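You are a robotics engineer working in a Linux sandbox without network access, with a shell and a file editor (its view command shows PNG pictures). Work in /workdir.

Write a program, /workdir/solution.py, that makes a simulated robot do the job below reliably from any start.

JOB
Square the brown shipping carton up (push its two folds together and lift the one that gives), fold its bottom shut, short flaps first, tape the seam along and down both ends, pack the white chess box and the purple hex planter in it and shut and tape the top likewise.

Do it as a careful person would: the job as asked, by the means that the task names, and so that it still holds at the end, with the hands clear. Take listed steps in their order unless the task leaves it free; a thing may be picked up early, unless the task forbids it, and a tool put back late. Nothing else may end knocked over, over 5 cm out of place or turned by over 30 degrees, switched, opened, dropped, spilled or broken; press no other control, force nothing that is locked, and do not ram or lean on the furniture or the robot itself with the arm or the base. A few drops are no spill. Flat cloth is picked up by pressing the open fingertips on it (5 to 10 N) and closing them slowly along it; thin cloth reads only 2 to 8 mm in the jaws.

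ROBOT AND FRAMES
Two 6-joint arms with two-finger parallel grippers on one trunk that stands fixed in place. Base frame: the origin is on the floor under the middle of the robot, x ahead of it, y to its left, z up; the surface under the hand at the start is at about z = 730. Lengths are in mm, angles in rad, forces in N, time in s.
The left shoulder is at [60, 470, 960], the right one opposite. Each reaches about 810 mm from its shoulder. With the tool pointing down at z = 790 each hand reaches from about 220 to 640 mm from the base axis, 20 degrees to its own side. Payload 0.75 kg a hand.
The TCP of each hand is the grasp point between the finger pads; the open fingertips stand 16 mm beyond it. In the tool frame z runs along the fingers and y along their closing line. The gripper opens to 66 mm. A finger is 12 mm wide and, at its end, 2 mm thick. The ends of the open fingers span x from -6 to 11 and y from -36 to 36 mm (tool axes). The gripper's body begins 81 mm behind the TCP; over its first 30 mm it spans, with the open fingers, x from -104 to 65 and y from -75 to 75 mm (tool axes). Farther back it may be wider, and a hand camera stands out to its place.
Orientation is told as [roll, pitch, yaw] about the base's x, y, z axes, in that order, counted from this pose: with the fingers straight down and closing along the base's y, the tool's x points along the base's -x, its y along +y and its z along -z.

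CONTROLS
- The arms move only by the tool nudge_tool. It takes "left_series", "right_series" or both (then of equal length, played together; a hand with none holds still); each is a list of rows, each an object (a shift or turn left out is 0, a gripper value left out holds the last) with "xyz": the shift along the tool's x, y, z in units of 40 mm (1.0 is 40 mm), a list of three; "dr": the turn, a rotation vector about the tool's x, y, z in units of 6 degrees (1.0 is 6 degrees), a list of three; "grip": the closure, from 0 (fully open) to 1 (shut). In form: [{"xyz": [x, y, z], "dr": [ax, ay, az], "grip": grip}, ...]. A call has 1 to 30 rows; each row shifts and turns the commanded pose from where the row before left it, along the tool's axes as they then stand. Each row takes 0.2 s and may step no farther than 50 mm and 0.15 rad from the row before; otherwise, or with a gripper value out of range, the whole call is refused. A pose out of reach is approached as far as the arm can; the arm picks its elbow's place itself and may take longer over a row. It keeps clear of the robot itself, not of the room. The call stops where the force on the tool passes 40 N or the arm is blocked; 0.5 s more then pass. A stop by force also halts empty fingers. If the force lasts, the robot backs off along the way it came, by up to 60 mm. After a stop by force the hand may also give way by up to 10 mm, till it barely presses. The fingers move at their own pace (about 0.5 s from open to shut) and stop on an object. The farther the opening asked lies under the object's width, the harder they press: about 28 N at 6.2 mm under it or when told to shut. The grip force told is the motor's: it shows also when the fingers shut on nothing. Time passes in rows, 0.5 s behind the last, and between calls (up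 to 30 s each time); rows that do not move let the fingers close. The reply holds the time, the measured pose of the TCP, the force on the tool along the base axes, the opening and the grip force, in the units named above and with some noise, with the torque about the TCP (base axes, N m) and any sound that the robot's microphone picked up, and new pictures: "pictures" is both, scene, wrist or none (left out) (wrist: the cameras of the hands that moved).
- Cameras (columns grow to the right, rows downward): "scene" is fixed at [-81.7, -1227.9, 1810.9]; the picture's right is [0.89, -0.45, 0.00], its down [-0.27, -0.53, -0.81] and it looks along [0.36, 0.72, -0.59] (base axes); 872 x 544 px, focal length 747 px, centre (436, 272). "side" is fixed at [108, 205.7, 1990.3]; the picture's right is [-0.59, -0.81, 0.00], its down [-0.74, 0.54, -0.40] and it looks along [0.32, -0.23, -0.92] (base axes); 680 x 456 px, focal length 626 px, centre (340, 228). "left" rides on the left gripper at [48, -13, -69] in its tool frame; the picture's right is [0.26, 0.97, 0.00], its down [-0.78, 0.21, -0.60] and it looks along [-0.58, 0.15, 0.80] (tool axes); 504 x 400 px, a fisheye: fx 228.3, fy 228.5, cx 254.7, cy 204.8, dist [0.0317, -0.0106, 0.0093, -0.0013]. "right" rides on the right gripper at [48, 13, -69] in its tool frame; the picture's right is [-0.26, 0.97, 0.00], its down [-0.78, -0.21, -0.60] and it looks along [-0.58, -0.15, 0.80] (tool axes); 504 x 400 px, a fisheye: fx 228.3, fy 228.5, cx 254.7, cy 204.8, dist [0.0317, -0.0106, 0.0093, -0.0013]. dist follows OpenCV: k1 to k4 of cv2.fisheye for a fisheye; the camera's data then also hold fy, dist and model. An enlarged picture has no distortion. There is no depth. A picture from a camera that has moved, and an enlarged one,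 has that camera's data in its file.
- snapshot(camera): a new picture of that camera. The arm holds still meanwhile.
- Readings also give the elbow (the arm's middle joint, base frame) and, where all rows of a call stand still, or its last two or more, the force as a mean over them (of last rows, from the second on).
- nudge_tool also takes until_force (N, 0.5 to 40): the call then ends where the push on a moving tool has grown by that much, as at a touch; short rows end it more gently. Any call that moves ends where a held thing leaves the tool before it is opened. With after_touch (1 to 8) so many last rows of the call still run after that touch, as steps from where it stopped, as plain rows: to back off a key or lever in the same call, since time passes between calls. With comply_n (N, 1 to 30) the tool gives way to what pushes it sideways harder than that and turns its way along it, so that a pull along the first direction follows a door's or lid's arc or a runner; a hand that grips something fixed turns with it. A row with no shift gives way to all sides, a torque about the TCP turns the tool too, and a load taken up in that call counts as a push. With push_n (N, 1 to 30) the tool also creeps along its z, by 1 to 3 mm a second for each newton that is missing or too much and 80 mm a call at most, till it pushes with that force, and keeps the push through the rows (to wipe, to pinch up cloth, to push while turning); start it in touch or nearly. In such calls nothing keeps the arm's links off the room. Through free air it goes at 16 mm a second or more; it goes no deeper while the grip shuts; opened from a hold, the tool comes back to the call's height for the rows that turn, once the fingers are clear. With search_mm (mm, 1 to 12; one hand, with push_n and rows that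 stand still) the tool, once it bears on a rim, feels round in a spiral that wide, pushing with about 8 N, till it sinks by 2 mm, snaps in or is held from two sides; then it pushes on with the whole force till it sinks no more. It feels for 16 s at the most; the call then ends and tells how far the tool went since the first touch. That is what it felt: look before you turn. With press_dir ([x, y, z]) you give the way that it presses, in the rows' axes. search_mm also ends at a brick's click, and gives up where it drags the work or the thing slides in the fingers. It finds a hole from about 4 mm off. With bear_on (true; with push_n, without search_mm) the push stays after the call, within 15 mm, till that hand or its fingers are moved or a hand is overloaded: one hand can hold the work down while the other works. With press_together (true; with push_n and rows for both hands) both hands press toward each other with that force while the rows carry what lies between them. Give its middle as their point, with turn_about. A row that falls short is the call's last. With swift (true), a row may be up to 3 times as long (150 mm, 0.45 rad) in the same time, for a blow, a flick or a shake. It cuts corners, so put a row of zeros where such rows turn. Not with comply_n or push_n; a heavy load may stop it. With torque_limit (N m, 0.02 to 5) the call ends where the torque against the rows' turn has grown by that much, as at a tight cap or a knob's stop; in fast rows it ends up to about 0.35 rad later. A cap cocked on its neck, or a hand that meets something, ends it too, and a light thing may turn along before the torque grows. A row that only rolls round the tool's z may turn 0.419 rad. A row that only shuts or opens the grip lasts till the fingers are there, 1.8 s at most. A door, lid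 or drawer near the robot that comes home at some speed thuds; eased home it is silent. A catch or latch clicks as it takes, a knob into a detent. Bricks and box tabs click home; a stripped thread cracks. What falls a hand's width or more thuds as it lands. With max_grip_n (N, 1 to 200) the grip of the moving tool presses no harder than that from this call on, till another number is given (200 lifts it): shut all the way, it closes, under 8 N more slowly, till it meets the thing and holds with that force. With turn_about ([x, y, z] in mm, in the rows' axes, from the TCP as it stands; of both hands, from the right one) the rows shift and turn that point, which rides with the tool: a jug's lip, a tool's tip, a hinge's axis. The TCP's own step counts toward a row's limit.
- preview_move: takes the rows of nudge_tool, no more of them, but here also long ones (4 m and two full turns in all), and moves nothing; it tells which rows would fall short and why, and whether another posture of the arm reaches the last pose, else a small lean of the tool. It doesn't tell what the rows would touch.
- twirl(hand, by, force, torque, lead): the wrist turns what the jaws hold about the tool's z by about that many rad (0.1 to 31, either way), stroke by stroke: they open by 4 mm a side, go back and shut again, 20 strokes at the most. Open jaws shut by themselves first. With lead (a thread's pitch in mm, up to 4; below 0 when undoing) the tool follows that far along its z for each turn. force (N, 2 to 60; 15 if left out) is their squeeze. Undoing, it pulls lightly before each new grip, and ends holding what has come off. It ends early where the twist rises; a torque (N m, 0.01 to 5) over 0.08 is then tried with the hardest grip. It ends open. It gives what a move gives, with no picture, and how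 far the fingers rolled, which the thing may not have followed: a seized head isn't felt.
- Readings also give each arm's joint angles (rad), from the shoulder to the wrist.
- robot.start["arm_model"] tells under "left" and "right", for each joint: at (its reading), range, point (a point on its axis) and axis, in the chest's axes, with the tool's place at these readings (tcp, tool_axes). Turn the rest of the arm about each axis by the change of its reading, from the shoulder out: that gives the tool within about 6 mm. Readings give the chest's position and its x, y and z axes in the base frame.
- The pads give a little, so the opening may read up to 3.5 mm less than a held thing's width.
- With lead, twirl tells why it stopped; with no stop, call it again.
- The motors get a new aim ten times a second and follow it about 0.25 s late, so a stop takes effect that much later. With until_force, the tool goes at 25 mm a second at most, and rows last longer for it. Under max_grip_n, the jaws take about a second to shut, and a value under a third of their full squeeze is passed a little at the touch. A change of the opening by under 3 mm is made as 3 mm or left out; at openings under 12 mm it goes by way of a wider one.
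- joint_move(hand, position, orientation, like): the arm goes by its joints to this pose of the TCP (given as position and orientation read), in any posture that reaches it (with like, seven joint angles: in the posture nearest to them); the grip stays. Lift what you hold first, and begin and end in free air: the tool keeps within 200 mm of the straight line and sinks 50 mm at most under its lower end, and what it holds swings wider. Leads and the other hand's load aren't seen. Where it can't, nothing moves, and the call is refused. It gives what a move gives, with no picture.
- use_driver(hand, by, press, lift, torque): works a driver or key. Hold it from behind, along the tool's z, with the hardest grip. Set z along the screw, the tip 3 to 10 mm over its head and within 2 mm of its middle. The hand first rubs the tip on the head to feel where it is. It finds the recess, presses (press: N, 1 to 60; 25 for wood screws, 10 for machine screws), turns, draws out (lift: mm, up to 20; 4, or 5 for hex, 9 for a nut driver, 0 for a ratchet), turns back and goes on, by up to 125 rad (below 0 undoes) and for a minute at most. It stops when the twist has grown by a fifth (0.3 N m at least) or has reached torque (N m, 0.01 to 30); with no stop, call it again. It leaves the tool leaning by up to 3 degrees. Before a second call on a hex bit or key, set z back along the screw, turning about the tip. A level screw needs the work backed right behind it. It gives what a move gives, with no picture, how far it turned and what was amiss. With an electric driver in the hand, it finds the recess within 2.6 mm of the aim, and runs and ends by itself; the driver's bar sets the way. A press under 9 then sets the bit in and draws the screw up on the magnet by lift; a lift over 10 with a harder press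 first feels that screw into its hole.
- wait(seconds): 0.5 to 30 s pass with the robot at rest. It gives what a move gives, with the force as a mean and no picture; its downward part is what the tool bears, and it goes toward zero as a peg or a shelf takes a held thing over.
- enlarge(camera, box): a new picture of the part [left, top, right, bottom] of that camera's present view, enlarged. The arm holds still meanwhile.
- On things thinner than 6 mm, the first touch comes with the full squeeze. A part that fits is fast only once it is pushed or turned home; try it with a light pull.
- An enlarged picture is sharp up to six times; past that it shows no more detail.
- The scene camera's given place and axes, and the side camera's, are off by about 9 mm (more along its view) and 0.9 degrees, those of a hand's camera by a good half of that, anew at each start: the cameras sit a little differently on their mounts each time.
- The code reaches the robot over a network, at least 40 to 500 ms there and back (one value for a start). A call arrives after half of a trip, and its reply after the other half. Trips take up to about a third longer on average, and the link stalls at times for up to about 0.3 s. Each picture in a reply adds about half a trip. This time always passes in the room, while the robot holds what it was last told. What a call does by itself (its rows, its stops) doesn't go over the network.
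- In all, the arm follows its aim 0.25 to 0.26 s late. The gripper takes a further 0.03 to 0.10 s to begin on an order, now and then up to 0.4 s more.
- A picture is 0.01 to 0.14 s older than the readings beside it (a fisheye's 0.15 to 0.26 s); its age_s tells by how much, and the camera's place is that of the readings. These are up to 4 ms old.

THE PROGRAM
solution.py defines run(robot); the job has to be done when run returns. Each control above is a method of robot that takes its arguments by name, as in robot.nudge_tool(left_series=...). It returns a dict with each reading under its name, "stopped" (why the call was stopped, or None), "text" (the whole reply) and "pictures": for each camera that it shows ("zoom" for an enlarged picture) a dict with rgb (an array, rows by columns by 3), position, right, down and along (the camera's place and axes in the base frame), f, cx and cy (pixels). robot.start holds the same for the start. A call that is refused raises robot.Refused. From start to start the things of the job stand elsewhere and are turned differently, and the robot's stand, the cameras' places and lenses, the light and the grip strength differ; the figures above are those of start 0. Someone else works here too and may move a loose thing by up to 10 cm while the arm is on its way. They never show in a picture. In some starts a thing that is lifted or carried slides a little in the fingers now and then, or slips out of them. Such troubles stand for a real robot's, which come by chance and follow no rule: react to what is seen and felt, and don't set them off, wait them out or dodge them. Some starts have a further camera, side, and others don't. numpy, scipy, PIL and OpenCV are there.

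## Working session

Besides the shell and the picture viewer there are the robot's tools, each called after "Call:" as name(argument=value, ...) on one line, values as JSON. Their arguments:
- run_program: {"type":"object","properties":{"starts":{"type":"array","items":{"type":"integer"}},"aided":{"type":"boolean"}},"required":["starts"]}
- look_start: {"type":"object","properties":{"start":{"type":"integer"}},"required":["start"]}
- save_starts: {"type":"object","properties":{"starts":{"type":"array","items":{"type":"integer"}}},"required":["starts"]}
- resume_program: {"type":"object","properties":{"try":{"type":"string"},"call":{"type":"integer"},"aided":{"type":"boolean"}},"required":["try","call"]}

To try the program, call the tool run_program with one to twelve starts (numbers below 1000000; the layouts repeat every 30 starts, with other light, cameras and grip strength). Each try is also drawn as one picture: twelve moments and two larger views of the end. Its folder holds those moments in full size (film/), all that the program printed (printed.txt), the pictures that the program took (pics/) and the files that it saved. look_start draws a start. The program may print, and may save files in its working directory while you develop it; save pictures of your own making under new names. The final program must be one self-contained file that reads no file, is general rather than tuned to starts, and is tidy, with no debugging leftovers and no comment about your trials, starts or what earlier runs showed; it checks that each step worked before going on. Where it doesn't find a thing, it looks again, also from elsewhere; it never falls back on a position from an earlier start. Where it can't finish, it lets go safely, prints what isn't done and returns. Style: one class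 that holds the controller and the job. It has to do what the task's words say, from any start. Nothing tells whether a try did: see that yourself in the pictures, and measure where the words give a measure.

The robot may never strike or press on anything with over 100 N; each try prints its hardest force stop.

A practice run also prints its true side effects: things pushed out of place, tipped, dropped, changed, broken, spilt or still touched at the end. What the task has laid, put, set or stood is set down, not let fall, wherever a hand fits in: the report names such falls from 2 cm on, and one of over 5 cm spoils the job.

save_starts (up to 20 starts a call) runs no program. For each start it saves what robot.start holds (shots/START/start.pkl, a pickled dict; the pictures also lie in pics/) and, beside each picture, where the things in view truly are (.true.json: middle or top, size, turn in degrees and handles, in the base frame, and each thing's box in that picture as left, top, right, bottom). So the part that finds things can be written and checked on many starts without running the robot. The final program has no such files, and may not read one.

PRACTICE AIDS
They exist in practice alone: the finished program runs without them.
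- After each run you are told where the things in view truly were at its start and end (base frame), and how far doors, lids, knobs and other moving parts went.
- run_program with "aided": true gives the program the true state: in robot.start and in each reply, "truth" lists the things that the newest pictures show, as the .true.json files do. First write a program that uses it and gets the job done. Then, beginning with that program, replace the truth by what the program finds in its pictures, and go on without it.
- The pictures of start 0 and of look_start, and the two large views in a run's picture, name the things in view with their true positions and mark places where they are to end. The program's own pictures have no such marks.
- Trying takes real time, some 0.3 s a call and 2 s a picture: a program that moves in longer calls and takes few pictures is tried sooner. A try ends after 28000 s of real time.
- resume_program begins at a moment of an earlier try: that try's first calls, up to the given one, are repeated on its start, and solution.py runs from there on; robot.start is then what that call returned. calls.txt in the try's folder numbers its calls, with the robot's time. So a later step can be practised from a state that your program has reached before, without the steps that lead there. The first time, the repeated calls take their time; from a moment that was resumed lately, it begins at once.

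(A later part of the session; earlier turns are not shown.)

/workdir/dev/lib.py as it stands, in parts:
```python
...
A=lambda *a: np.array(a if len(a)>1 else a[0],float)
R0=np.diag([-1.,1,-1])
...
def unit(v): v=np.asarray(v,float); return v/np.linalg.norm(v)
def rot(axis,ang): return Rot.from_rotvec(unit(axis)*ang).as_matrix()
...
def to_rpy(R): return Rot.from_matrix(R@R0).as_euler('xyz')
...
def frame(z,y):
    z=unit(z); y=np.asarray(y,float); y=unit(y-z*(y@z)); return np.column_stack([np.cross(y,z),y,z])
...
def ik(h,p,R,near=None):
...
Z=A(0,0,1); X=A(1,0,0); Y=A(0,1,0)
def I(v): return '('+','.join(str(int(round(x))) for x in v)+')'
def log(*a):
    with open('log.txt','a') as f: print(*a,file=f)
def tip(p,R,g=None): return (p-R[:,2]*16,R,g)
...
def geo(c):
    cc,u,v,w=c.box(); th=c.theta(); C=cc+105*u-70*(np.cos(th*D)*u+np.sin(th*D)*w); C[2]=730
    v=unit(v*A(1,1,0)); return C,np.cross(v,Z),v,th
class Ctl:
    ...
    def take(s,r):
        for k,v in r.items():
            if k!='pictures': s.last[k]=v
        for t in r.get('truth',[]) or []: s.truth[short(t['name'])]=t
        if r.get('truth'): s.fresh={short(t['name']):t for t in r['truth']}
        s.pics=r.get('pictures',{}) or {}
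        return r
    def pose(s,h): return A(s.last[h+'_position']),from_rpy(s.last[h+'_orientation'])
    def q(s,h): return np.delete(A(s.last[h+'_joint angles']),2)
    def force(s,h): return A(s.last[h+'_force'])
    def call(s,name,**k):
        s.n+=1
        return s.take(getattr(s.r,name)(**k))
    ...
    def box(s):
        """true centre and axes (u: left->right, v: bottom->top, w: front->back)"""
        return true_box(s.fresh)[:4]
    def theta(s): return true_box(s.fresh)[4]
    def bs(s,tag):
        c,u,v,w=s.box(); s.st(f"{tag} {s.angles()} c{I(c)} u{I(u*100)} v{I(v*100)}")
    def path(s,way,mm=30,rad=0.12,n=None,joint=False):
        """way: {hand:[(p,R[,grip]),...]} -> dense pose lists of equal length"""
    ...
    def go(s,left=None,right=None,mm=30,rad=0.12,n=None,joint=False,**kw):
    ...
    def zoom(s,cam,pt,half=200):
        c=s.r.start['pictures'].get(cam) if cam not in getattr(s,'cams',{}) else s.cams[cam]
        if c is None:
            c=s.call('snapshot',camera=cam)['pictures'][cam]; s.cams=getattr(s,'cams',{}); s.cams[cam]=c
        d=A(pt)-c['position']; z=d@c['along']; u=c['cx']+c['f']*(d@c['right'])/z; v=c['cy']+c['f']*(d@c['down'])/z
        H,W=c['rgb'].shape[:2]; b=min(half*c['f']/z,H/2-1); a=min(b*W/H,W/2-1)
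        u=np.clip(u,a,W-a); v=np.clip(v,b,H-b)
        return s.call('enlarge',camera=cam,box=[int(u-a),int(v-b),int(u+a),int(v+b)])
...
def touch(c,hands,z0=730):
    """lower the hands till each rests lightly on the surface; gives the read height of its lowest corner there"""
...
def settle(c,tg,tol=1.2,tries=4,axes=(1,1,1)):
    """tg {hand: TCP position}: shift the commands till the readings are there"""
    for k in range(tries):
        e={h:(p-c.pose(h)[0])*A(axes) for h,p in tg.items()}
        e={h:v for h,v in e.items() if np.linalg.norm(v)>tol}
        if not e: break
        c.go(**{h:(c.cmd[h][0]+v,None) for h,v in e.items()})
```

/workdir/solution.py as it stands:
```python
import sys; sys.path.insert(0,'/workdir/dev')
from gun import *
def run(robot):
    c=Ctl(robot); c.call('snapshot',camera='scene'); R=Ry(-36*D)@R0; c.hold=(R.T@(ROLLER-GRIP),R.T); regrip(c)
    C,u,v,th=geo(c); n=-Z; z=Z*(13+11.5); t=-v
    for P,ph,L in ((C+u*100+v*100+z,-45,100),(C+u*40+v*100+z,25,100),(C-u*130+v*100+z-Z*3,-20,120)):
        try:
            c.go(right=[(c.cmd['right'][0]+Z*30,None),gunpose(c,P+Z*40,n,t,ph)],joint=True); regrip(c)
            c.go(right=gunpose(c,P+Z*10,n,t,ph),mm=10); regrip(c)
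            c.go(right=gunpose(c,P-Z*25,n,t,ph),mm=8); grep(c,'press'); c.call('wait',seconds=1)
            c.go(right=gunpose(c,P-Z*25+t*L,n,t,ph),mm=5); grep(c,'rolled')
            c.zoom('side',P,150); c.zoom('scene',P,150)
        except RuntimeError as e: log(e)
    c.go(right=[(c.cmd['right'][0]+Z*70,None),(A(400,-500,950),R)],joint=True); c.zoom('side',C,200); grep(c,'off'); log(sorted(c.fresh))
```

View /workdir/view/a.png

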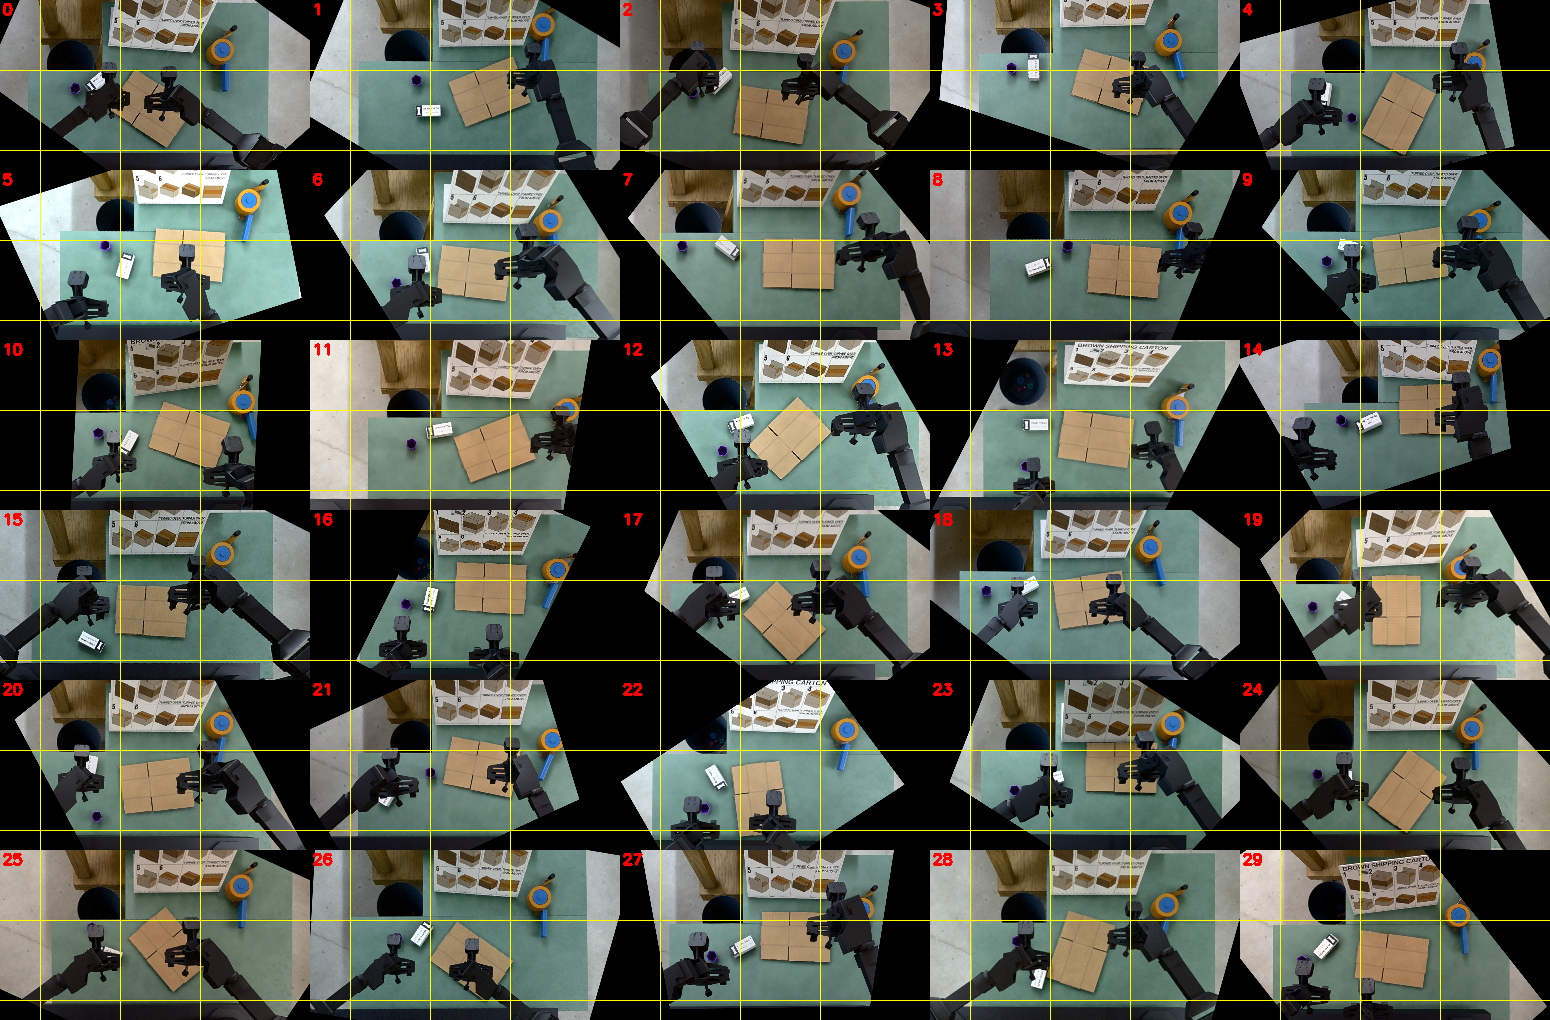

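```bash
cd /workdir
cat runs/014_start2/solution.py; cat runs/014_start2/log.txt; ls runs | tr '\n' ' '
```

```text
import sys; sys.path.insert(0,'/workdir/dev')
from lib import *
def run(robot):
    c=Ctl(robot)
    for tl,tr,g,hr in [(.5,.6,1,3),(.5,.6,1,6),(.5,.45,1,4),(.5,.75,1,2),(.65,.6,1,3),(.5,.6,0,3),(.5,.45,0,4),(.35,.6,1,3)]:
        C,u,v,a0=geo(c); B=C+u*140; Aa=C-u*210
        RL=frame(u*np.sin(tl)-Z*np.cos(tl),v)
        RR=frame(-u*np.sin(tr)-Z*np.cos(tr),-v)
        c.go(left=tip(Aa-u*12+Z*40,RL,g),right=tip(B+u*20+Z*40,RR,g))
        c.go(left=tip(Aa-u*12+Z*15,RL,g),right=tip(B+u*20+Z*15,RR,g),mm=15)
        t=touch(c,('left','right'))
        tz=lambda h:lowz(*c.pose(h),c.last[h+'_width'])-730-t[h]
        r=c.pose('right')[0]+Z*hr
        c.go(right=(c.cmd['right'][0]+Z*(8+hr),None)); settle(c,{'right':r},axes=(0,0,1),tol=.8)
        gap=lambda:(c.pose('right')[0]+16*c.pose('right')[1][:,2]-c.pose('left')[0]-16*c.pose('left')[1][:,2])@u
        o=f"tl{tl} tr{tr} g{g} hr{hr}: touch {t['left']:.1f} {t['right']:.1f} hov{tz('right'):.1f}"
        c.go(right=(c.cmd['right'][0]-u*20,None),mm=10); o+=f",{tz('right'):.1f}"; settle(c,{'right':r},axes=(0,0,1),tol=.8)
        r=c.cmd['right'][0]
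        for d,z in ((20,0),(35,0),(35,15),(45,30),(50,60)):
            if geo(c)[3]>5: break
            rr=c.go(right=(r-u*d+Z*z,None),mm=10); o+=f" |z{tz('left'):.0f},{tz('right'):.0f} g{gap():.0f} F{c.force('right')@u:.0f} u{c.box()[1][2]*100:.0f} w{geo(c)[3]}"+('STOP' if rr['stopped'] else '')
        c.go(left=(c.cmd['left'][0]+Z*20,None),right=[(r+u*5+Z*10,None),(r+u*35+Z*10,None)],mm=10)
        log(o,' end',geo(c)[3])
tl0.5 tr0.6 g1 hr3: touch 5.9 -0.9 hov3.4,3.8 |z-0,5 g340 F2 u0 w2.0 |z0,5 g336 F14 u-1 w2.0 |z0,17 g326 F0 u-1 w2.0 |z0,31 g318 F2 u-1 w2.0 |z0,61 g313 F2 u-1 w2.0  end 2.0
tl0.5 tr0.6 g1 hr6: touch 5.8 -1.3 hov6.5,7.3 |z-0,6 g339 F3 u-0 w2.0 |z-0,6 g335 F14 u-1 w2.0 |z0,15 g326 F-0 u-0 w2.0 |z0,30 g317 F0 u0 w2.0 |z0,60 g312 F1 u0 w2.0  end 2.0
tl0.5 tr0.45 g1 hr4: touch 5.7 -2.0 hov4.1,6.7 |z-0,2 g342 F7 u-1 w2.0 |z-0,1 g340 F15 u-1 w2.0 |z-0,9 g341 F9 u-0 w4.699999999999989 |z-0,23 g341 F15 u-0 w11.199999999999989  end 2.0
tl0.5 tr0.75 g1 hr2: touch 5.3 -0.9 hov1.7,1.9 |z0,3 g339 F2 u-1 w2.0 |z-0,4 g337 F12 u-1 w2.0 |z-0,16 g325 F0 u-1 w2.0 |z0,31 g317 F2 u-1 w2.0 |z0,61 g312 F-0 u-1 w2.0  end 2.0
tl0.65 tr0.6 g1 hr3: touch 4.1 -2.3 hov2.3,3.4 |z-0,5 g343 F5 u0 w2.0 |z-0,7 g339 F14 u0 w2.0 |z0,16 g324 F-0 u0 w2.0 |z0,31 g316 F1 u0 w2.0 |z0,60 g312 F1 u0 w2.0  end 2.0
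tl0.5 tr0.6 g0 hr3: touch 5.7 -2.5 hov2.5,3.0 |z-1,6 g343 F3 u-1 w2.0 |z-1,6 g342 F15 u-1 w2.0 |z-1,16 g327 F0 u0 w2.0 |z-1,32 g319 F1 u0 w2.0 |z-1,61 g314 F1 u0 w2.0  end 2.0
tl0.5 tr0.45 g0 hr4: touch 5.8 -2.3 hov3.6,7.2 |z-1,3 g347 F8 u-1 w2.0 |z-1,1 g346 F18 u-1 w2.0 |z-1,7 g347 F9 u1 w2.0999999999999943 |z-2,19 g347 F13 u3 w4.300000000000011 |z-2,52 g338 F10 u-1 w24.5  end 5.300000000000011
tl0.35 tr0.6 g1 hr3: touch 4.7 -2.2 hov3.7,5.6  end 5.300000000000011
003_start0 004_start0 005_start29 006_start29 007_start29 008_start29 009_start2 010_start2 011_start29 012_start2 013_start2 013_start29 014_start2 015_start2 016_start0 017_start0 018_start0 019_start0 020_start0 021_start0 022_start0 
```

```bash
cd /workdir; cat > dev/steps.py <<'E'
from lib import *
def square(c,top=160):
    for tr,hr,lagmax in ((.45,2,20),(.4,3,24),(.45,1,26),(.5,1,22)):
        C,u,v,a0=geo(c); B=C+u*140; Aa=C-u*210
        RL=frame(u*np.sin(.5)-Z*np.cos(.5),v); RR=frame(-u*np.sin(tr)-Z*np.cos(tr),-v)
        c.go(left=tip(Aa-u*14+Z*40,RL,1),right=tip(B+u*18+Z*40,RR,1))
        c.go(left=tip(Aa-u*14+Z*15,RL,1),right=tip(B+u*18+Z*15,RR,1),mm=15)
        t=touch(c,('left','right'))
        z0=c.pose('right')[0][2]; P=lambda:c.pose('right')[0]; lag=lambda:(P()-c.cmd['right'][0])@u
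        c.go(right=(c.cmd['right'][0]+Z*(8+hr),None))
        o=f"tr{tr}:"
        for k in range(14):
            if lag()>lagmax-3: break
            d=min(9,lagmax-lag())
            c.go(right=(c.cmd['right'][0]-u*d+Z*np.clip((z0+hr-P()[2])*.7,-3,3),None),mm=10); o+=f" {P()[2]-z0:.0f}/{lag():.0f}"
        p0=P().copy(); o+=' | lift'
        for k in range(8):
            c.go(right=(c.cmd['right'][0]-u*np.clip(lagmax-lag(),0,4)+Z*10,None),mm=5); o+=f" ({(p0-P())@u:.0f},{P()[2]-z0:.0f})/{lag():.0f} w{c.theta():.0f}"
            if lag()<8 or c.theta()>15: break
        log(o)
        if c.theta()>5: break
        c.go(left=(c.cmd['left'][0]+Z*20,None),right=[(P()+u*5+Z*5,None),(p0+u*25+Z*30,None)],mm=10)
    arc=lambda a,r=0:(p0+u*((140-r)*np.cos(a*D)-140)+Z*((140-r)*np.sin(a*D)-5),RR)
    for a in (35,50,62,74):
        c.go(right=arc(a,8),mm=8); c.bs(f'arc {a}')
    c.go(left=[(c.cmd['left'][0]+Z*12,None),(c.cmd['left'][0]-u*60+Z*50,None),(c.cmd['left'][0]-u*180+Z*120,None)],mm=20); c.bs('left off')
    for a in np.arange(88,top+1,12):
        c.go(right=arc(a,8),mm=8); c.bs(f'arc {a}')
    c.zoom('side',C+Z*30,200)
    c.go(right=[arc(a,4) for a in (150,140,125,110,95)],mm=10); c.bs('back')
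    c.go(right=(c.cmd['right'][0]+u*40+Z*70,None),mm=10); c.bs('off1')
    c.call('wait',seconds=3); c.bs('wait')
E
cat > solution.py <<'E'
import sys; sys.path.insert(0,'/workdir/dev')
from steps import *
def run(robot):
    c=Ctl(robot); square(c)
E
```

```text
(no output)
```

Call:
run_program(starts=[2], aided=true)

```text
start 2: the program ran to its end; ended at 59 s after 37 calls; force stops 0; side effects: none; picture: runs/023_start2/film.png
truly, at the start (base frame, mm): brown shipping carton middle [385.0, -88.0, 732.0], turned -100.0 degrees; white chess box middle [536.0, 98.0, 749.0], turned -46.0 degrees; brown shipping carton inside top [341.0, -80.0, 803.0], turned -100.0 degrees; purple hex planter middle [477.0, 228.0, 751.0], turned -63.0 degrees; brown shipping carton back wall middle [361.0, -225.0, 741.0], turned to 178.0 degrees (shut 90.0, open 0.0); brown shipping carton back bottom flap middle [276.0, -211.0, 741.0], turned to 0.0 degrees (shut 90.0, open 0.0); brown shipping carton back top flap middle [447.0, -240.0, 741.0], turned to 0.0 degrees (shut 90.0, open 0.0); brown shipping carton right bottom flap middle [274.0, -246.0, 734.0], turned to -0.0 degrees (shut 90.0, open 0.0); brown shipping carton left wall middle [391.0, -53.0, 738.0], turned to 2.0 degrees (shut 90.0, open 0.0); brown shipping carton front bottom flap middle [300.0, -73.0, 732.0], turned to 0.0 degrees (shut 90.0, open 0.0); brown shipping carton front top flap middle [470.0, -102.0, 732.0], turned to 0.0 degrees (shut 90.0, open 0.0); brown shipping carton left bottom flap middle [310.0, -39.0, 738.0], turned to 0.0 degrees (shut 90.0, open 0.0); brown shipping carton left top flap middle [472.0, -67.0, 738.0], turned to 0.0 degrees (shut 90.0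, open 0.0); carton leaflet middle [779.0, -173.0, 863.0], turned -94.0 degrees
truly, at the end (base frame, mm): brown shipping carton middle [387.0, 25.0, 754.0], turned -94.0 degrees; white chess box middle [536.0, 98.0, 749.0], turned -46.0 degrees; brown shipping carton inside top [341.0, 13.0, 824.0], turned -94.0 degrees; purple hex planter middle [477.0, 228.0, 751.0], turned -63.0 degrees; brown shipping carton left wall middle [389.0, 57.0, 782.0], turned to 14.3 degrees (shut 90.0, open 0.0); brown shipping carton left top flap middle [471.0, 52.0, 782.0], turned to -0.2 degrees (shut 90.0, open 0.0); brown shipping carton back wall middle [378.0, -115.0, 763.0], turned to 165.7 degrees (shut 90.0, open 0.0); brown shipping carton left bottom flap middle [307.0, 63.0, 782.0], turned to 0.0 degrees (shut 90.0, open 0.0); brown shipping carton back top flap middle [464.0, -121.0, 763.0], turned to 0.0 degrees (shut 90.0, open 0.0); brown shipping carton right wall middle [376.0, -148.0, 734.0], turned to 14.3 degrees (shut 90.0, open 0.0); brown shipping carton back bottom flap middle [292.0, -110.0, 763.0], turned to 0.0 degrees (shut 90.0, open 0.0); brown shipping carton front top flap middle [473.0, 19.0, 754.0], turned to 1.2 degrees (shut 90.0, open 0.0); brown shipping carton right top flap middle [458.0, -153.0, 734.0], turned to 0.1 degrees (shut 90.0, open 0.0); brown shipping carton right bottom flap middle [293.0, -142.0, 735.0], turned to 0.5 degrees (shut 90.0, open 0.0); brown shipping carton front bottom flap middle [301.0, 31.0, 754.0], turned to 1.0 degrees (shut 90.0, open 0.0); carton leaflet middle [779.0, -173.0, 863.0], turned -94.0 degrees
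truly, parts that move: brown shipping carton back wall turns from 90 (shut) to 0 (open) degrees: 178 at the start, 102.5 to 178 on the way, 165.7 at the end; brown shipping carton back bottom flap turns from 90 (shut) to 0 (open) degrees: 0 at the start, 0 to 0 on the way, 0 at the end; brown shipping carton back top flap turns from 90 (shut) to 0 (open) degrees: 0 at the start, 0 to 0 on the way, 0 at the end; brown shipping carton right bottom flap turns from 90 (shut) to 0 (open) degrees: -0 at the start, -0 to 0.5 on the way, 0.5 at the end; brown shipping carton left wall turns from 90 (shut) to 0 (open) degrees: 2 at the start, 2 to 77.6 on the way, 14.3 at the end; brown shipping carton front bottom flap turns from 90 (shut) to 0 (open) degrees: 0 at the start, 0 to 1 on the way, 1 at the end; brown shipping carton front top flap turns from 90 (shut) to 0 (open) degrees: 0 at the start, 0 to 1.3 on the way, 1.2 at the end; brown shipping carton left bottom flap turns from 90 (shut) to 0 (open) degrees: 0 at the start, 0 to 0 on the way, 0 at the end
```

```bash
cd /workdir; tools/lg
```

```text
tr0.45: 1/-1 2/-1 3/-1 5/-2 2/4 2/9 2/11 2/13 1/19 | lift (-0,2)/20 w2 (0,12)/20 w6 (2,23)/19 w11 (3,32)/19 w15
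[22 t=27.5] arc 35 w31 B[0 -0 0 0] T[0 ? 0 0] c(391,-116,770) u(-12,-99,-1) v(99,-12,0) |l p(426,53,755) e(20,16,4) F(0,10,8) |r p(368,-283,814) e(5,-19,-6) F(-4,-12,-2) 
[23 t=29.3] arc 50 w49 B[0 -0 0 0] T[0 ? 0 0] c(395,-104,787) u(-10,-99,-1) v(99,-10,0) |l p(426,53,755) e(20,16,4) F(0,8,8) |r p(378,-259,845) e(11,-18,0) F(-6,-15,6) 
[24 t=30.9] arc 62 w64 B[0 -0 0 0] T[0 ? 0 0] c(397,-89,798) u(-10,-99,-1) v(99,-10,0) |l p(426,53,755) e(20,16,4) F(0,9,9) |r p(383,-231,866) e(12,-12,6) F(-2,-10,7) 
[25 t=32.5] arc 74 w78 B[0 -0 0 0] T[0 ? 0 0] c(399,-75,803) u(-10,-99,-2) v(99,-10,0) |l p(426,53,755) e(20,16,4) F(-1,10,8) |r p(384,-203,877) e(8,-9,7) F(-7,-11,9) 
[26 t=35.8] left off w26 B[0 0 1 0] T[0 ? 1 0] c(381,-50,772) u(-10,-97,-20) v(99,-10,0) |l p(437,213,867) e(0,-2,-4) F(10,-5,-3) |r p(378,-195,873) e(2,-2,2) F(-2,-3,1) 
[27 t=37.6] arc 88 w26 B[0 0 1 0] T[0 ? 1 0] c(381,-50,772) u(-10,-97,-20) v(99,-10,0) |l p(437,213,867) e(0,-2,-4) F(9,-5,-3) |r p(381,-164,877) e(0,-2,1) F(-7,-7,0) 
[28 t=39.2] arc 100 w26 B[0 0 1 0] T[0 ? 1 0] c(381,-50,772) u(-10,-97,-20) v(99,-10,0) |l p(436,213,867) e(-1,-2,-4) F(6,-3,-3) |r p(386,-138,875) e(0,-3,1) F(-6,-7,0) 
[29 t=40.8] arc 112 w26 B[0 0 1 0] T[0 ? 1 0] c(381,-50,772) u(-10,-97,-20) v(99,-10,0) |l p(436,213,867) e(-1,-2,-4) F(5,-2,-4) |r p(391,-112,867) e(0,-3,1) F(-7,-7,0) 
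[30 t=42.4] arc 124 w26 B[0 0 1 0] T[0 ? 1 0] c(381,-50,772) u(-10,-97,-20) v(99,-10,0) |l p(436,213,867) e(-1,-1,-4) F(5,-2,-3) |r p(394,-88,854) e(-1,-3,1) F(-7,-7,1) 
[31 t=44.0] arc 136 w26 B[0 0 1 0] T[0 ? 1 0] c(381,-50,772) u(-10,-97,-20) v(99,-10,0) |l p(436,213,867) e(-1,-1,-4) F(6,-2,-4) |r p(399,-68,836) e(0,-4,0) F(-6,-7,1) 
[32 t=45.6] arc 148 w24 B[0 0 1 0] T[0 ? 1 0] c(381,-50,770) u(-10,-97,-20) v(99,-10,0) |l p(436,214,867) e(-1,-1,-4) F(5,-2,-3) |r p(402,-51,815) e(1,-4,1) F(-8,-9,2) 
[33 t=47.2] arc 160 w13 B[0 0 1 0] T[-0 ? 1 0] c(382,-45,757) u(-6,-98,-21) v(100,-6,0) |l p(436,214,868) e(-1,-1,-4) F(5,-3,-3) |r p(405,-40,790) e(2,-4,1) F(-7,-8,4) 
[35 t=52.0] back w14 B[0 0 1 0] T[-0 ? 1 0] c(382,-45,758) u(-6,-98,-21) v(100,-7,0) |l p(436,214,868) e(-1,-1,-3) F(4,-2,-2) |r p(384,-144,874) e(-1,2,-5) F(7,7,-3) 
[36 t=54.6] off1 w14 B[0 0 1 0] T[-0 ? 1 0] c(382,-45,758) u(-6,-98,-21) v(100,-7,0) |l p(436,214,868) e(-1,-1,-3) F(4,-2,-1) |r p(375,-183,943) e(-2,3,-6) F(4,3,-4) 
[37 t=58.4] wait w14 B[0 0 1 0] T[-0 ? 1 0] c(382,-45,758) u(-6,-98,-21) v(100,-7,0) |l p(436,214,868) e(-1,-1,-3) F(3,-1,-2) |r p(375,-183,944) e(-2,2,-5) F(4,3,-4) 
```

```bash
cd /workdir; python3 - <<'E'
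s=open('dev/steps.py').read()
s=s.replace("RL=frame(u*np.sin(.5)-Z*np.cos(.5),v)","RL=frame(u*np.sin(.7)-Z*np.cos(.7),u*np.cos(.7)+Z*np.sin(.7))")
s=s.replace("""    for a in (35,50,62,74):
        c.go(right=arc(a,8),mm=8); c.bs(f'arc {a}')""","""    for a,r in ((40,6),(60,8),(75,11),(86,15)):
        c.go(right=[arc(a-8,r),arc(a,r)],mm=8); c.bs(f'arc {a}')""")
s=s.replace("""    for a in np.arange(88,top+1,12):
        c.go(right=arc(a,8),mm=8)""","""    for a in np.arange(100,top+1,10):
        c.go(right=arc(a,12),mm=8)""")
s=s.replace("for a in (150,140,125,110,95)]","for a in np.arange(top-10,94,-10)]").replace("top=160","top=140")
open('dev/steps.py','w').write(s)
E
python3 - <<'E'
import sys; sys.path.insert(0,'/workdir/dev')
from lib import *
u=-Y
for sg in (1,-1):
    R=frame(u*np.sin(.7)-Z*np.cos(.7),sg*(u*np.cos(.7)+Z*np.sin(.7))); print(R[:,0],ik('left',A(400,50,745),R))
print(ik('left',A(337,105,1045),R0))
E
```

```text
[ 1.  0. -0.] [0.71 0.79 1.66 1.24 0.54 2.79]
[-1.  0.  0.] [ 0.71  0.79  1.66  1.24  0.54 -0.35]
[ 0.92  0.35  1.14 -0.    1.65  0.92]
```

```bash
cd /workdir; sed -i 's/,u\*np.cos(.7)+Z\*np.sin(.7))/,-u*np.cos(.7)-Z*np.sin(.7))/' dev/steps.py
```

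```text
(no output)
```

Call:
run_program(starts=[2], aided=true)

```text
start 2: the program ran to its end; ended at 53 s after 34 calls; force stops 0; side effects: none; picture: runs/024_start2/film.png
truly, at the start (base frame, mm): brown shipping carton middle [385.0, -88.0, 732.0], turned -100.0 degrees; white chess box middle [536.0, 98.0, 749.0], turned -46.0 degrees; brown shipping carton inside top [341.0, -80.0, 803.0], turned -100.0 degrees; purple hex planter middle [477.0, 228.0, 751.0], turned -63.0 degrees; brown shipping carton back wall middle [361.0, -225.0, 741.0], turned to 178.0 degrees (shut 90.0, open 0.0); brown shipping carton back bottom flap middle [276.0, -211.0, 741.0], turned to 0.0 degrees (shut 90.0, open 0.0); brown shipping carton back top flap middle [447.0, -240.0, 741.0], turned to 0.0 degrees (shut 90.0, open 0.0); brown shipping carton right bottom flap middle [274.0, -246.0, 734.0], turned to -0.0 degrees (shut 90.0, open 0.0); brown shipping carton left wall middle [391.0, -53.0, 738.0], turned to 2.0 degrees (shut 90.0, open 0.0); brown shipping carton front bottom flap middle [300.0, -73.0, 732.0], turned to 0.0 degrees (shut 90.0, open 0.0); brown shipping carton front top flap middle [470.0, -102.0, 732.0], turned to 0.0 degrees (shut 90.0, open 0.0); brown shipping carton left bottom flap middle [310.0, -39.0, 738.0], turned to 0.0 degrees (shut 90.0, open 0.0); brown shipping carton left top flap middle [472.0, -67.0, 738.0], turned to 0.0 degrees (shut 90.0, open 0.0); carton leaflet middle [779.0, -173.0, 863.0], turned -94.0 degrees
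truly, at the end (base frame, mm): brown shipping carton middle [407.0, -49.0, 732.0], turned -97.0 degrees; white chess box middle [541.0, 104.0, 749.0], turned -41.0 degrees; brown shipping carton inside top [362.0, -44.0, 803.0], turned -97.0 degrees; purple hex planter middle [477.0, 228.0, 751.0], turned -63.0 degrees; brown shipping carton back wall middle [405.0, -61.0, 875.0], turned to 95.2 degrees (shut 90.0, open 0.0); brown shipping carton right wall middle [394.0, -161.0, 803.0], turned to 84.8 degrees (shut 90.0, open 0.0); brown shipping carton right bottom flap middle [312.0, -152.0, 803.0], turned to -0.0 degrees (shut 90.0, open 0.0); brown shipping carton back bottom flap middle [319.0, -51.0, 875.0], turned to 0.0 degrees (shut 90.0, open 0.0); brown shipping carton left wall middle [418.0, 51.0, 804.0], turned to 84.8 degrees (shut 90.0, open 0.0); brown shipping carton right top flap middle [476.0, -170.0, 803.0], turned to 0.0 degrees (shut 90.0, open 0.0); brown shipping carton back top flap middle [491.0, -71.0, 875.0], turned to -0.0 degrees (shut 90.0, open 0.0); brown shipping carton left bottom flap middle [336.0, 61.0, 804.0], turned to 0.0 degrees (shut 90.0, open 0.0); brown shipping carton left top flap middle [500.0, 41.0, 804.0], turned to 1.4 degrees (shut 90.0, open 0.0); brown shipping carton front bottom flap middle [321.0, -39.0, 732.0], turned to 0.0 degrees (shut 90.0, open 0.0); brown shipping carton front top flap middle [492.0, -58.0, 732.0], turned to 0.3 degrees (shut 90.0, open 0.0); carton leaflet middle [779.0, -173.0, 863.0], turned -94.0 degrees
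truly, parts that move: brown shipping carton back wall turns from 90 (shut) to 0 (open) degrees: 178 at the start, 45 to 178 on the way, 95.2 at the end; brown shipping carton back bottom flap turns from 90 (shut) to 0 (open) degrees: 0 at the start, 0 to 0 on the way, 0 at the end; brown shipping carton back top flap turns from 90 (shut) to 0 (open) degrees: 0 at the start, 0 to 0 on the way, -0 at the end; brown shipping carton right bottom flap turns from 90 (shut) to 0 (open) degrees: -0 at the start, -0 to -0 on the way, -0 at the end; brown shipping carton left wall turns from 90 (shut) to 0 (open) degrees: 2 at the start, 2 to 135 on the way, 84.8 at the end; brown shipping carton front bottom flap turns from 90 (shut) to 0 (open) degrees: 0 at the start, 0 to 0 on the way, 0 at the end; brown shipping carton front top flap turns from 90 (shut) to 0 (open) degrees: 0 at the start, 0 to 0.3 on the way, 0.3 at the end; brown shipping carton left bottom flap turns from 90 (shut) to 0 (open) degrees: 0 at the start, 0 to 0 on the way, 0 at the end
```

```bash
cd /workdir; tools/lg
```

```text
tr0.45: 1/-1 2/-1 3/-1 4/1 3/6 2/11 0/17 0/20 | lift (-0,3)/21 w2 (0,14)/20 w8 (1,25)/19 w13 (3,37)/18 w18
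[21 t=26.1] arc 40 w38 B[0 -0 0 0] T[0 ? 0 0] c(395,-128,777) u(-11,-99,-2) v(99,-11,0) |l p(415,44,749) e(8,4,8) F(-5,8,11) |r p(368,-290,825) e(6,-17,-4) F(-4,-14,0) 
[22 t=28.3] arc 60 w62 B[0 -0 0 0] T[0 ? 0 0] c(399,-107,797) u(-9,-100,-2) v(100,-9,0) |l p(415,44,749) e(8,4,8) F(-4,9,10) |r p(381,-250,863) e(13,-13,5) F(-3,-12,8) 
[23 t=30.3] arc 75 w81 B[0 -0 0 0] T[0 ? 0 0] c(401,-87,805) u(-9,-100,-2) v(100,-9,0) |l p(415,44,749) e(8,4,8) F(-5,9,10) |r p(386,-211,878) e(12,-6,11) F(-4,-8,9) 
[24 t=31.9] arc 86 w88 B[0 -0 0 0] T[0 ? 0 0] c(403,-78,807) u(-9,-100,-3) v(100,-9,-1) |l p(416,44,749) e(10,5,8) F(-5,11,9) |r p(390,-193,881) e(12,-13,14) F(-13,-20,19) 
[25 t=35.1] left off w91 B[0 -0 0 0] T[0 ? 0 0] c(404,-72,804) u(-10,-100,0) v(100,-10,0) |l p(440,215,856) e(2,-2,-5) F(10,-4,-5) |r p(389,-182,882) e(11,-1,14) F(-2,-5,11) 
[26 t=36.7] arc 100 w103 B[0 -0 0 0] T[0 ? 0 0] c(405,-57,802) u(-10,-100,0) v(100,-10,0) |l p(439,215,857) e(1,-2,-4) F(8,-3,-4) |r p(393,-153,879) e(9,-3,10) F(-2,-6,6) 
[27 t=38.1] arc 110 w113 B[0 -0 0 0] T[0 ? 0 0] c(406,-44,798) u(-10,-100,0) v(100,-10,0) |l p(439,216,857) e(1,-2,-4) F(8,-4,-4) |r p(392,-131,870) e(5,-2,7) F(-5,-6,4) 
[28 t=39.5] arc 120 w122 B[0 -0 0 0] T[0 ? 0 0] c(407,-33,793) u(-10,-100,0) v(100,-10,0) |l p(438,216,857) e(1,-2,-4) F(8,-4,-4) |r p(392,-113,856) e(2,-4,2) F(-7,-6,2) 
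[29 t=40.9] arc 130 w132 B[0 -0 0 0] T[0 ? 0 0] c(408,-23,786) u(-10,-100,0) v(100,-10,0) |l p(438,216,857) e(1,-2,-4) F(7,-2,-3) |r p(394,-94,843) e(1,-3,2) F(-7,-8,2) 
[30 t=42.4] arc 140 w135 B[0 -0 0 0] T[3 ? 0 -0] c(415,-9,783) u(-8,-100,0) v(100,-8,0) |l p(438,216,857) e(1,-2,-4) F(7,-2,-3) |r p(402,-78,837) e(6,-2,12) F(-8,-10,11) 
[32 t=46.0] back w97 B[0 -0 0 0] T[1 0 0 -0] c(408,-40,803) u(-11,-99,0) v(99,-11,0) |l p(438,216,858) e(1,-1,-4) F(7,-3,-4) |r p(384,-146,871) e(0,3,-5) F(8,6,-3) 
[33 t=48.6] off1 w85 B[0 -0 0 0] T[1 0 0 -0] c(406,-55,803) u(-11,-99,0) v(99,-11,0) |l p(438,216,858) e(1,-1,-4) F(5,-2,-3) |r p(376,-186,942) e(-1,2,-5) F(7,6,-2) 
[34 t=52.4] wait w85 B[0 -0 0 0] T[1 0 0 -0] c(406,-55,803) u(-11,-99,0) v(99,-11,0) |l p(438,216,858) e(0,-1,-3) F(6,-3,-3) |r p(375,-186,943) e(-1,2,-4) F(7,5,-2) 
```

```bash
cd /workdir
cat >> dev/steps.py <<'E'
def hands_at(mid,u,rho,half,grip=0):
    """both hands on the end walls; u points from the left hand to the right"""
    f=np.cross(Z,u); x=-f*np.cos(rho*D)+Z*np.sin(rho*D); out={}
    for h,s in (('left',1),('right',-1)):
        z=s*u; y=np.cross(z,x); tau=25*D*np.sin(rho*D)
        R=frame(z*np.cos(tau)-x*np.sin(tau),y)
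        lead=max((R@A(a,0,16))@z for a in (-6,11))
        out[h]=(mid-z*(half+lead),R,grip)
    return out
def turn(c,cen,u,off,rho0,rho1,ext,end,squeeze=15):
    """cen: middle of the walls; off: grip point from it; ext: corner points from it; end: where the middle goes"""
    mid=cen+off; H=hands_at(mid,u,rho0,109+30)
    c.go(**{h:(c.cmd[h][0]*A(1,1,0)+Z*1000,None) for h in H})
    c.go(**{h:(p+Z*140-R[:,2]*30,R,g) for h,(p,R,g) in H.items()},joint=True)
    c.go(**H); H=hands_at(mid,u,rho0,109+10); c.go(**H,mm=10); settle(c,{h:t[0] for h,t in H.items()},tol=2); c.bs('at')
    bias={h:c.cmd[h][0]-H[h][0] for h in H}
    def go(mid,rho,half): return {h:(p+bias[h],R,g) for h,(p,R,g) in hands_at(mid,u,rho,half).items()}
    c.go(**go(mid,rho0,109-squeeze),mm=6); c.bs('squeezed')
    k=int(abs(rho1-rho0)/7.5); way=[]; ax=np.cross(-np.cross(Z,u),Z)
    for i in range(k+1):
        rho=rho0+(rho1-rho0)*i/k; M=rot(ax,(rho-rho0)*D); p=cen+(end-cen)*i/k
        p[2]=730+28-min((M@e)[2] for e in ext); way.append(go(p+M@off,rho,109-squeeze))
    c.go(**way[0],mm=8); c.bs('up')
    for j in range(1,k+1,4):
        c.go(**{h:[w[h] for w in way[j:j+4]] for h in H},mm=12,rad=.07); c.bs('rolled')
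    p[2]-=32
    c.go(**go(p+M@off,rho1,109-squeeze),mm=6); c.bs('down')
    c.go(**go(p+M@off,rho1,109+25),mm=6); c.bs('open')
    c.go(**{h:(t[0]+Z*130,t[1]) for h,t in go(p+M@off,rho1,109+70).items()}); c.bs('clear')
def flip1(c):
    cc,u,v,w=c.box(); u=unit(u*A(1,1,0)); v=np.cross(Z,u)
    turn(c,cc,u,Z*20,0,90,[a*120.5*v+b*74*Z for a in (-1,1) for b in (-1,1)],A(400,-70,0))
E
cat > solution.py <<'E'
import sys; sys.path.insert(0,'/workdir/dev')
from steps import *
def run(robot):
    c=Ctl(robot); c.call('snapshot',camera='side'); flip1(c); c.zoom('scene',A(400,-70,850),250)
E
cat > dev/fake.py <<'E'
from lib import *
class Fake:
    """kinematics-only stand-in, to check reach before a run"""
    class Refused(Exception): pass
    def __init__(s,poses,truth=None):
        s.P={h:(A(p),R) for h,(p,R) in poses.items()}; s.t=0; s.start=s.reply(); s.start['pictures']={}
    def reply(s):
        r={'clock':s.t,'stopped':None,'text':'','pictures':{}}
        for h,(p,R) in s.P.items():
            r.update({h+'_position':p,h+'_orientation':to_rpy(R),h+'_force':[0,0,0],h+'_torque':[0,0,0],h+'_width':0,h+'_joint angles':np.insert(ik(h,p,R),2,0)})
        return r
    def nudge_tool(s,left_series=None,right_series=None,**k):
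        for h,L in (('left',left_series),('right',right_series)):
            for row in L or []:
                p,R=s.P[h]; s.P[h]=(p+R@A(row['xyz'])*40,R@Rot.from_rotvec(A(row['dr'])*6*D).as_matrix())
        s.t+=.5+.2*len(left_series or right_series); return s.reply()
    def wait(s,**k): return s.reply()
E
cd /tmp; rm -f log.txt; python3 - <<'E'
import sys; sys.path.insert(0,'/workdir/dev')
from steps import *; from fake import Fake
u=unit(A(-.11,-.99,0)); v=np.cross(Z,u)
c=Ctl(Fake({'left':((438,216,858),frame(u*np.sin(.7)-Z*np.cos(.7),-u*np.cos(.7)-Z*np.sin(.7))),'right':((375,-186,943),frame(-u*np.sin(.45)-Z*np.cos(.45),-v))}))
c.box=lambda:(A(406,-55,803),u,v,Z); c.bs=lambda t:print(t,I(c.cmd['left'][0]),c.q('left'),I(c.cmd['right'][0]),c.q('right'))
flip1(c)
E
```

```text
at (421,79,823) [ 0.46  0.96  1.67  1.88  1.4  -1.08] (391,-189,823) [ 0.26  0.83  2.12  1.93  1.5  -1.39]
squeezed (418,54,823) [ 0.52  0.97  1.62  1.92  1.36 -1.06] (394,-164,823) [ 0.33  0.84  2.08  2.    1.48 -1.37]
up (418,54,852) [ 0.52  0.89  1.66  1.92  1.35 -1.02] (394,-164,852) [ 0.33  0.74  2.12  2.    1.45 -1.32]
rolled (426,50,900) [ 0.56  0.66  1.82  2.04  1.11 -0.48] (402,-172,900) [ 0.36  0.47  2.28  2.16  1.23 -0.74]
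rolled (432,45,909) [0.59 0.56 1.78 1.81 0.87 0.27] (407,-179,909) [ 0.36  0.31  2.26  1.99  0.95 -0.01]
rolled (432,40,878) [0.57 0.68 1.59 1.49 0.96 1.  ] (407,-185,878) [0.31 0.41 2.13 1.65 0.98 0.67]
down (432,40,846) [0.57 0.75 1.58 1.54 0.95 0.92] (407,-185,846) [0.31 0.51 2.13 1.71 0.99 0.56]
open (437,80,846) [0.49 0.71 1.67 1.51 1.01 0.87] (403,-224,846) [0.2  0.48 2.18 1.63 1.04 0.53]
clear (442,125,976) [0.39 0.41 1.68 1.3  1.13 1.17] (398,-269,976) [0.07 0.09 2.17 1.33 1.17 0.97]
```

Call:
resume_program(try="024_start2", call=34, aided=true)

```text
start 2: the program ran to its end; ended at 83 s after 18 calls; force stops 0; side effects: none; picture: runs/025_start2/film.png
truly, at the start (base frame, mm): brown shipping carton middle [385.0, -88.0, 732.0], turned -100.0 degrees; white chess box middle [536.0, 98.0, 749.0], turned -46.0 degrees; brown shipping carton inside top [341.0, -80.0, 803.0], turned -100.0 degrees; purple hex planter middle [477.0, 228.0, 751.0], turned -63.0 degrees; brown shipping carton back wall middle [361.0, -225.0, 741.0], turned to 178.0 degrees (shut 90.0, open 0.0); brown shipping carton back bottom flap middle [276.0, -211.0, 741.0], turned to 0.0 degrees (shut 90.0, open 0.0); brown shipping carton back top flap middle [447.0, -240.0, 741.0], turned to 0.0 degrees (shut 90.0, open 0.0); brown shipping carton right bottom flap middle [274.0, -246.0, 734.0], turned to -0.0 degrees (shut 90.0, open 0.0); brown shipping carton left wall middle [391.0, -53.0, 738.0], turned to 2.0 degrees (shut 90.0, open 0.0); brown shipping carton front bottom flap middle [300.0, -73.0, 732.0], turned to 0.0 degrees (shut 90.0, open 0.0); brown shipping carton front top flap middle [470.0, -102.0, 732.0], turned to 0.0 degrees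 (shut 90.0, open 0.0); brown shipping carton left bottom flap middle [310.0, -39.0, 738.0], turned to 0.0 degrees (shut 90.0, open 0.0); brown shipping carton left top flap middle [472.0, -67.0, 738.0], turned to 0.0 degrees (shut 90.0, open 0.0); carton leaflet middle [779.0, -173.0, 863.0], turned -94.0 degrees
truly, at the end (base frame, mm): brown shipping carton middle [335.0, -59.0, 732.0], turned -90.0 degrees; white chess box middle [541.0, 104.0, 749.0], turned -41.0 degrees; brown shipping carton inside top [290.0, -59.0, 803.0], turned -90.0 degrees; purple hex planter middle [477.0, 228.0, 751.0], turned -63.0 degrees; brown shipping carton left top flap middle [417.0, 42.0, 804.0], turned to 0.0 degrees (shut 90.0, open 0.0); brown shipping carton left wall middle [334.0, 42.0, 804.0], turned to 84.8 degrees (shut 90.0, open 0.0); brown shipping carton back top flap middle [421.0, -71.0, 875.0], turned to 0.4 degrees (shut 90.0, open 0.0); brown shipping carton right top flap middle [418.0, -171.0, 803.0], turned to 0.2 degrees (shut 90.0, open 0.0); brown shipping carton right wall middle [335.0, -172.0, 803.0], turned to 84.8 degrees (shut 90.0, open 0.0); brown shipping carton back wall middle [335.0, -71.0, 875.0], turned to 95.2 degrees (shut 90.0, open 0.0); brown shipping carton left bottom flap middle [252.0, 41.0, 804.0], turned to 0.0 degrees (shut 90.0, open 0.0); brown shipping carton right bottom flap middle [253.0, -172.0, 803.0], turned to 0.0 degrees (shut 90.0, open 0.0); brown shipping carton back bottom flap middle [249.0, -72.0, 875.0], turned to 0.1 degrees (shut 90.0, open 0.0); brown shipping carton front top flap middle [421.0, -58.0, 732.0], turned to 0.8 degrees (shut 90.0, open 0.0); brown shipping carton front bottom flap middle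 [249.0, -59.0, 732.0], turned to 0.6 degrees (shut 90.0, open 0.0); blue tape gun middle [618.0, -498.0, 759.0], turned -11.0 degrees
truly, parts that move: brown shipping carton back wall turns from 90 (shut) to 0 (open) degrees: 178 at the start, 45 to 178 on the way, 95.2 at the end; brown shipping carton back bottom flap turns from 90 (shut) to 0 (open) degrees: 0 at the start, 0 to 0.1 on the way, 0.1 at the end; brown shipping carton back top flap turns from 90 (shut) to 0 (open) degrees: 0 at the start, 0 to 5.3 on the way, 0.4 at the end; brown shipping carton right bottom flap turns from 90 (shut) to 0 (open) degrees: -0 at the start, -0 to -0 on the way, 0 at the end; brown shipping carton left wall turns from 90 (shut) to 0 (open) degrees: 2 at the start, 2 to 135 on the way, 84.8 at the end; brown shipping carton front bottom flap turns from 90 (shut) to 0 (open) degrees: 0 at the start, 0 to 0.6 on the way, 0.6 at the end; brown shipping carton front top flap turns from 90 (shut) to 0 (open) degrees: 0 at the start, 0 to 1 on the way, 0.8 at the end; brown shipping carton left bottom flap turns from 90 (shut) to 0 (open) degrees: 0 at the start, 0 to 0 on the way, 0 at the end
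```

```bash
cd /workdir; tools/lg; tools/mont.py L zoom -c 1 -w 700
```

```text
[8 t=64.8] at w85 B[0 -0 0 0] T[1 0 0 -0] c(406,-55,804) u(-11,-99,0) v(99,-11,0) |l p(422,79,823) e(2,1,4) F(-6,3,5) |r p(392,-189,822) e(6,1,4) F(5,0,-3) 
[9 t=66.6] squeezed w90 B[0 -0 0 0] T[1 0 0 -0] c(414,-65,804) u(-11,-99,0) v(99,-11,0) |l p(430,66,824) e(12,13,4) F(-9,13,8) |r p(400,-176,823) e(11,-11,5) F(-5,-9,4) 
[10 t=68.2] up w86 B[0 -0 0 0] T[1 0 0 -0] c(416,-65,823) u(-10,-99,4) v(99,-11,-1) |l p(431,66,840) e(13,13,-8) F(9,3,-11) |r p(402,-176,846) e(13,-11,0) F(5,-6,-9) 
[11 t=71.4] rolled w80 B[0 -0 0 0] T[1 0 0 -0] c(417,-74,873) u(-8,-99,13) v(85,-13,-50) |l p(437,60,886) e(11,11,-9) F(8,2,-9) |r p(409,-183,894) e(13,-10,0) F(5,-4,-8) 
[12 t=73.9] rolled w70 B[0 0 0 0] T[1 0 0 -0] c(335,-65,828) u(-4,-97,24) v(100,-4,0) |l p(433,50,895) e(1,6,-10) F(-1,2,-4) |r p(400,-183,900) e(-1,-3,-3) F(-2,-1,-7) 
[13 t=76.3] rolled w69 B[0 0 0 0] T[1 0 0 5] c(341,-66,825) u(1,-98,20) v(100,1,-2) |l p(438,41,886) e(5,2,12) F(-8,7,6) |r p(405,-189,877) e(3,-4,4) F(-8,-4,2) 
[14 t=78.3] down w64 B[0 0 0 0] T[1 0 1 5] c(342,-72,824) u(1,-98,21) v(100,1,-3) |l p(442,30,880) e(10,-9,38) F(-5,1,20) a4 |r p(405,-190,846) e(3,-4,5) F(-6,-4,5) 
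[15 t=80.5] open w86 B[0 0 1 0] T[0 0 1 0] c(335,-64,804) u(0,-100,0) v(100,0,0) |l p(442,77,854) e(5,-2,12) F(2,-1,0) |r p(399,-222,843) e(1,4,2) F(7,2,-6) 
[16 t=82.3] clear w85 B[0 0 1 0] T[0 0 1 0] c(335,-65,803) u(1,-100,0) v(100,1,0) |l p(440,123,964) e(-2,-1,-8) F(2,-1,-4) |r p(390,-268,971) e(-2,2,0) F(-1,2,-6) 
/workdir/runs/025_start2 1 (700, 436)
```

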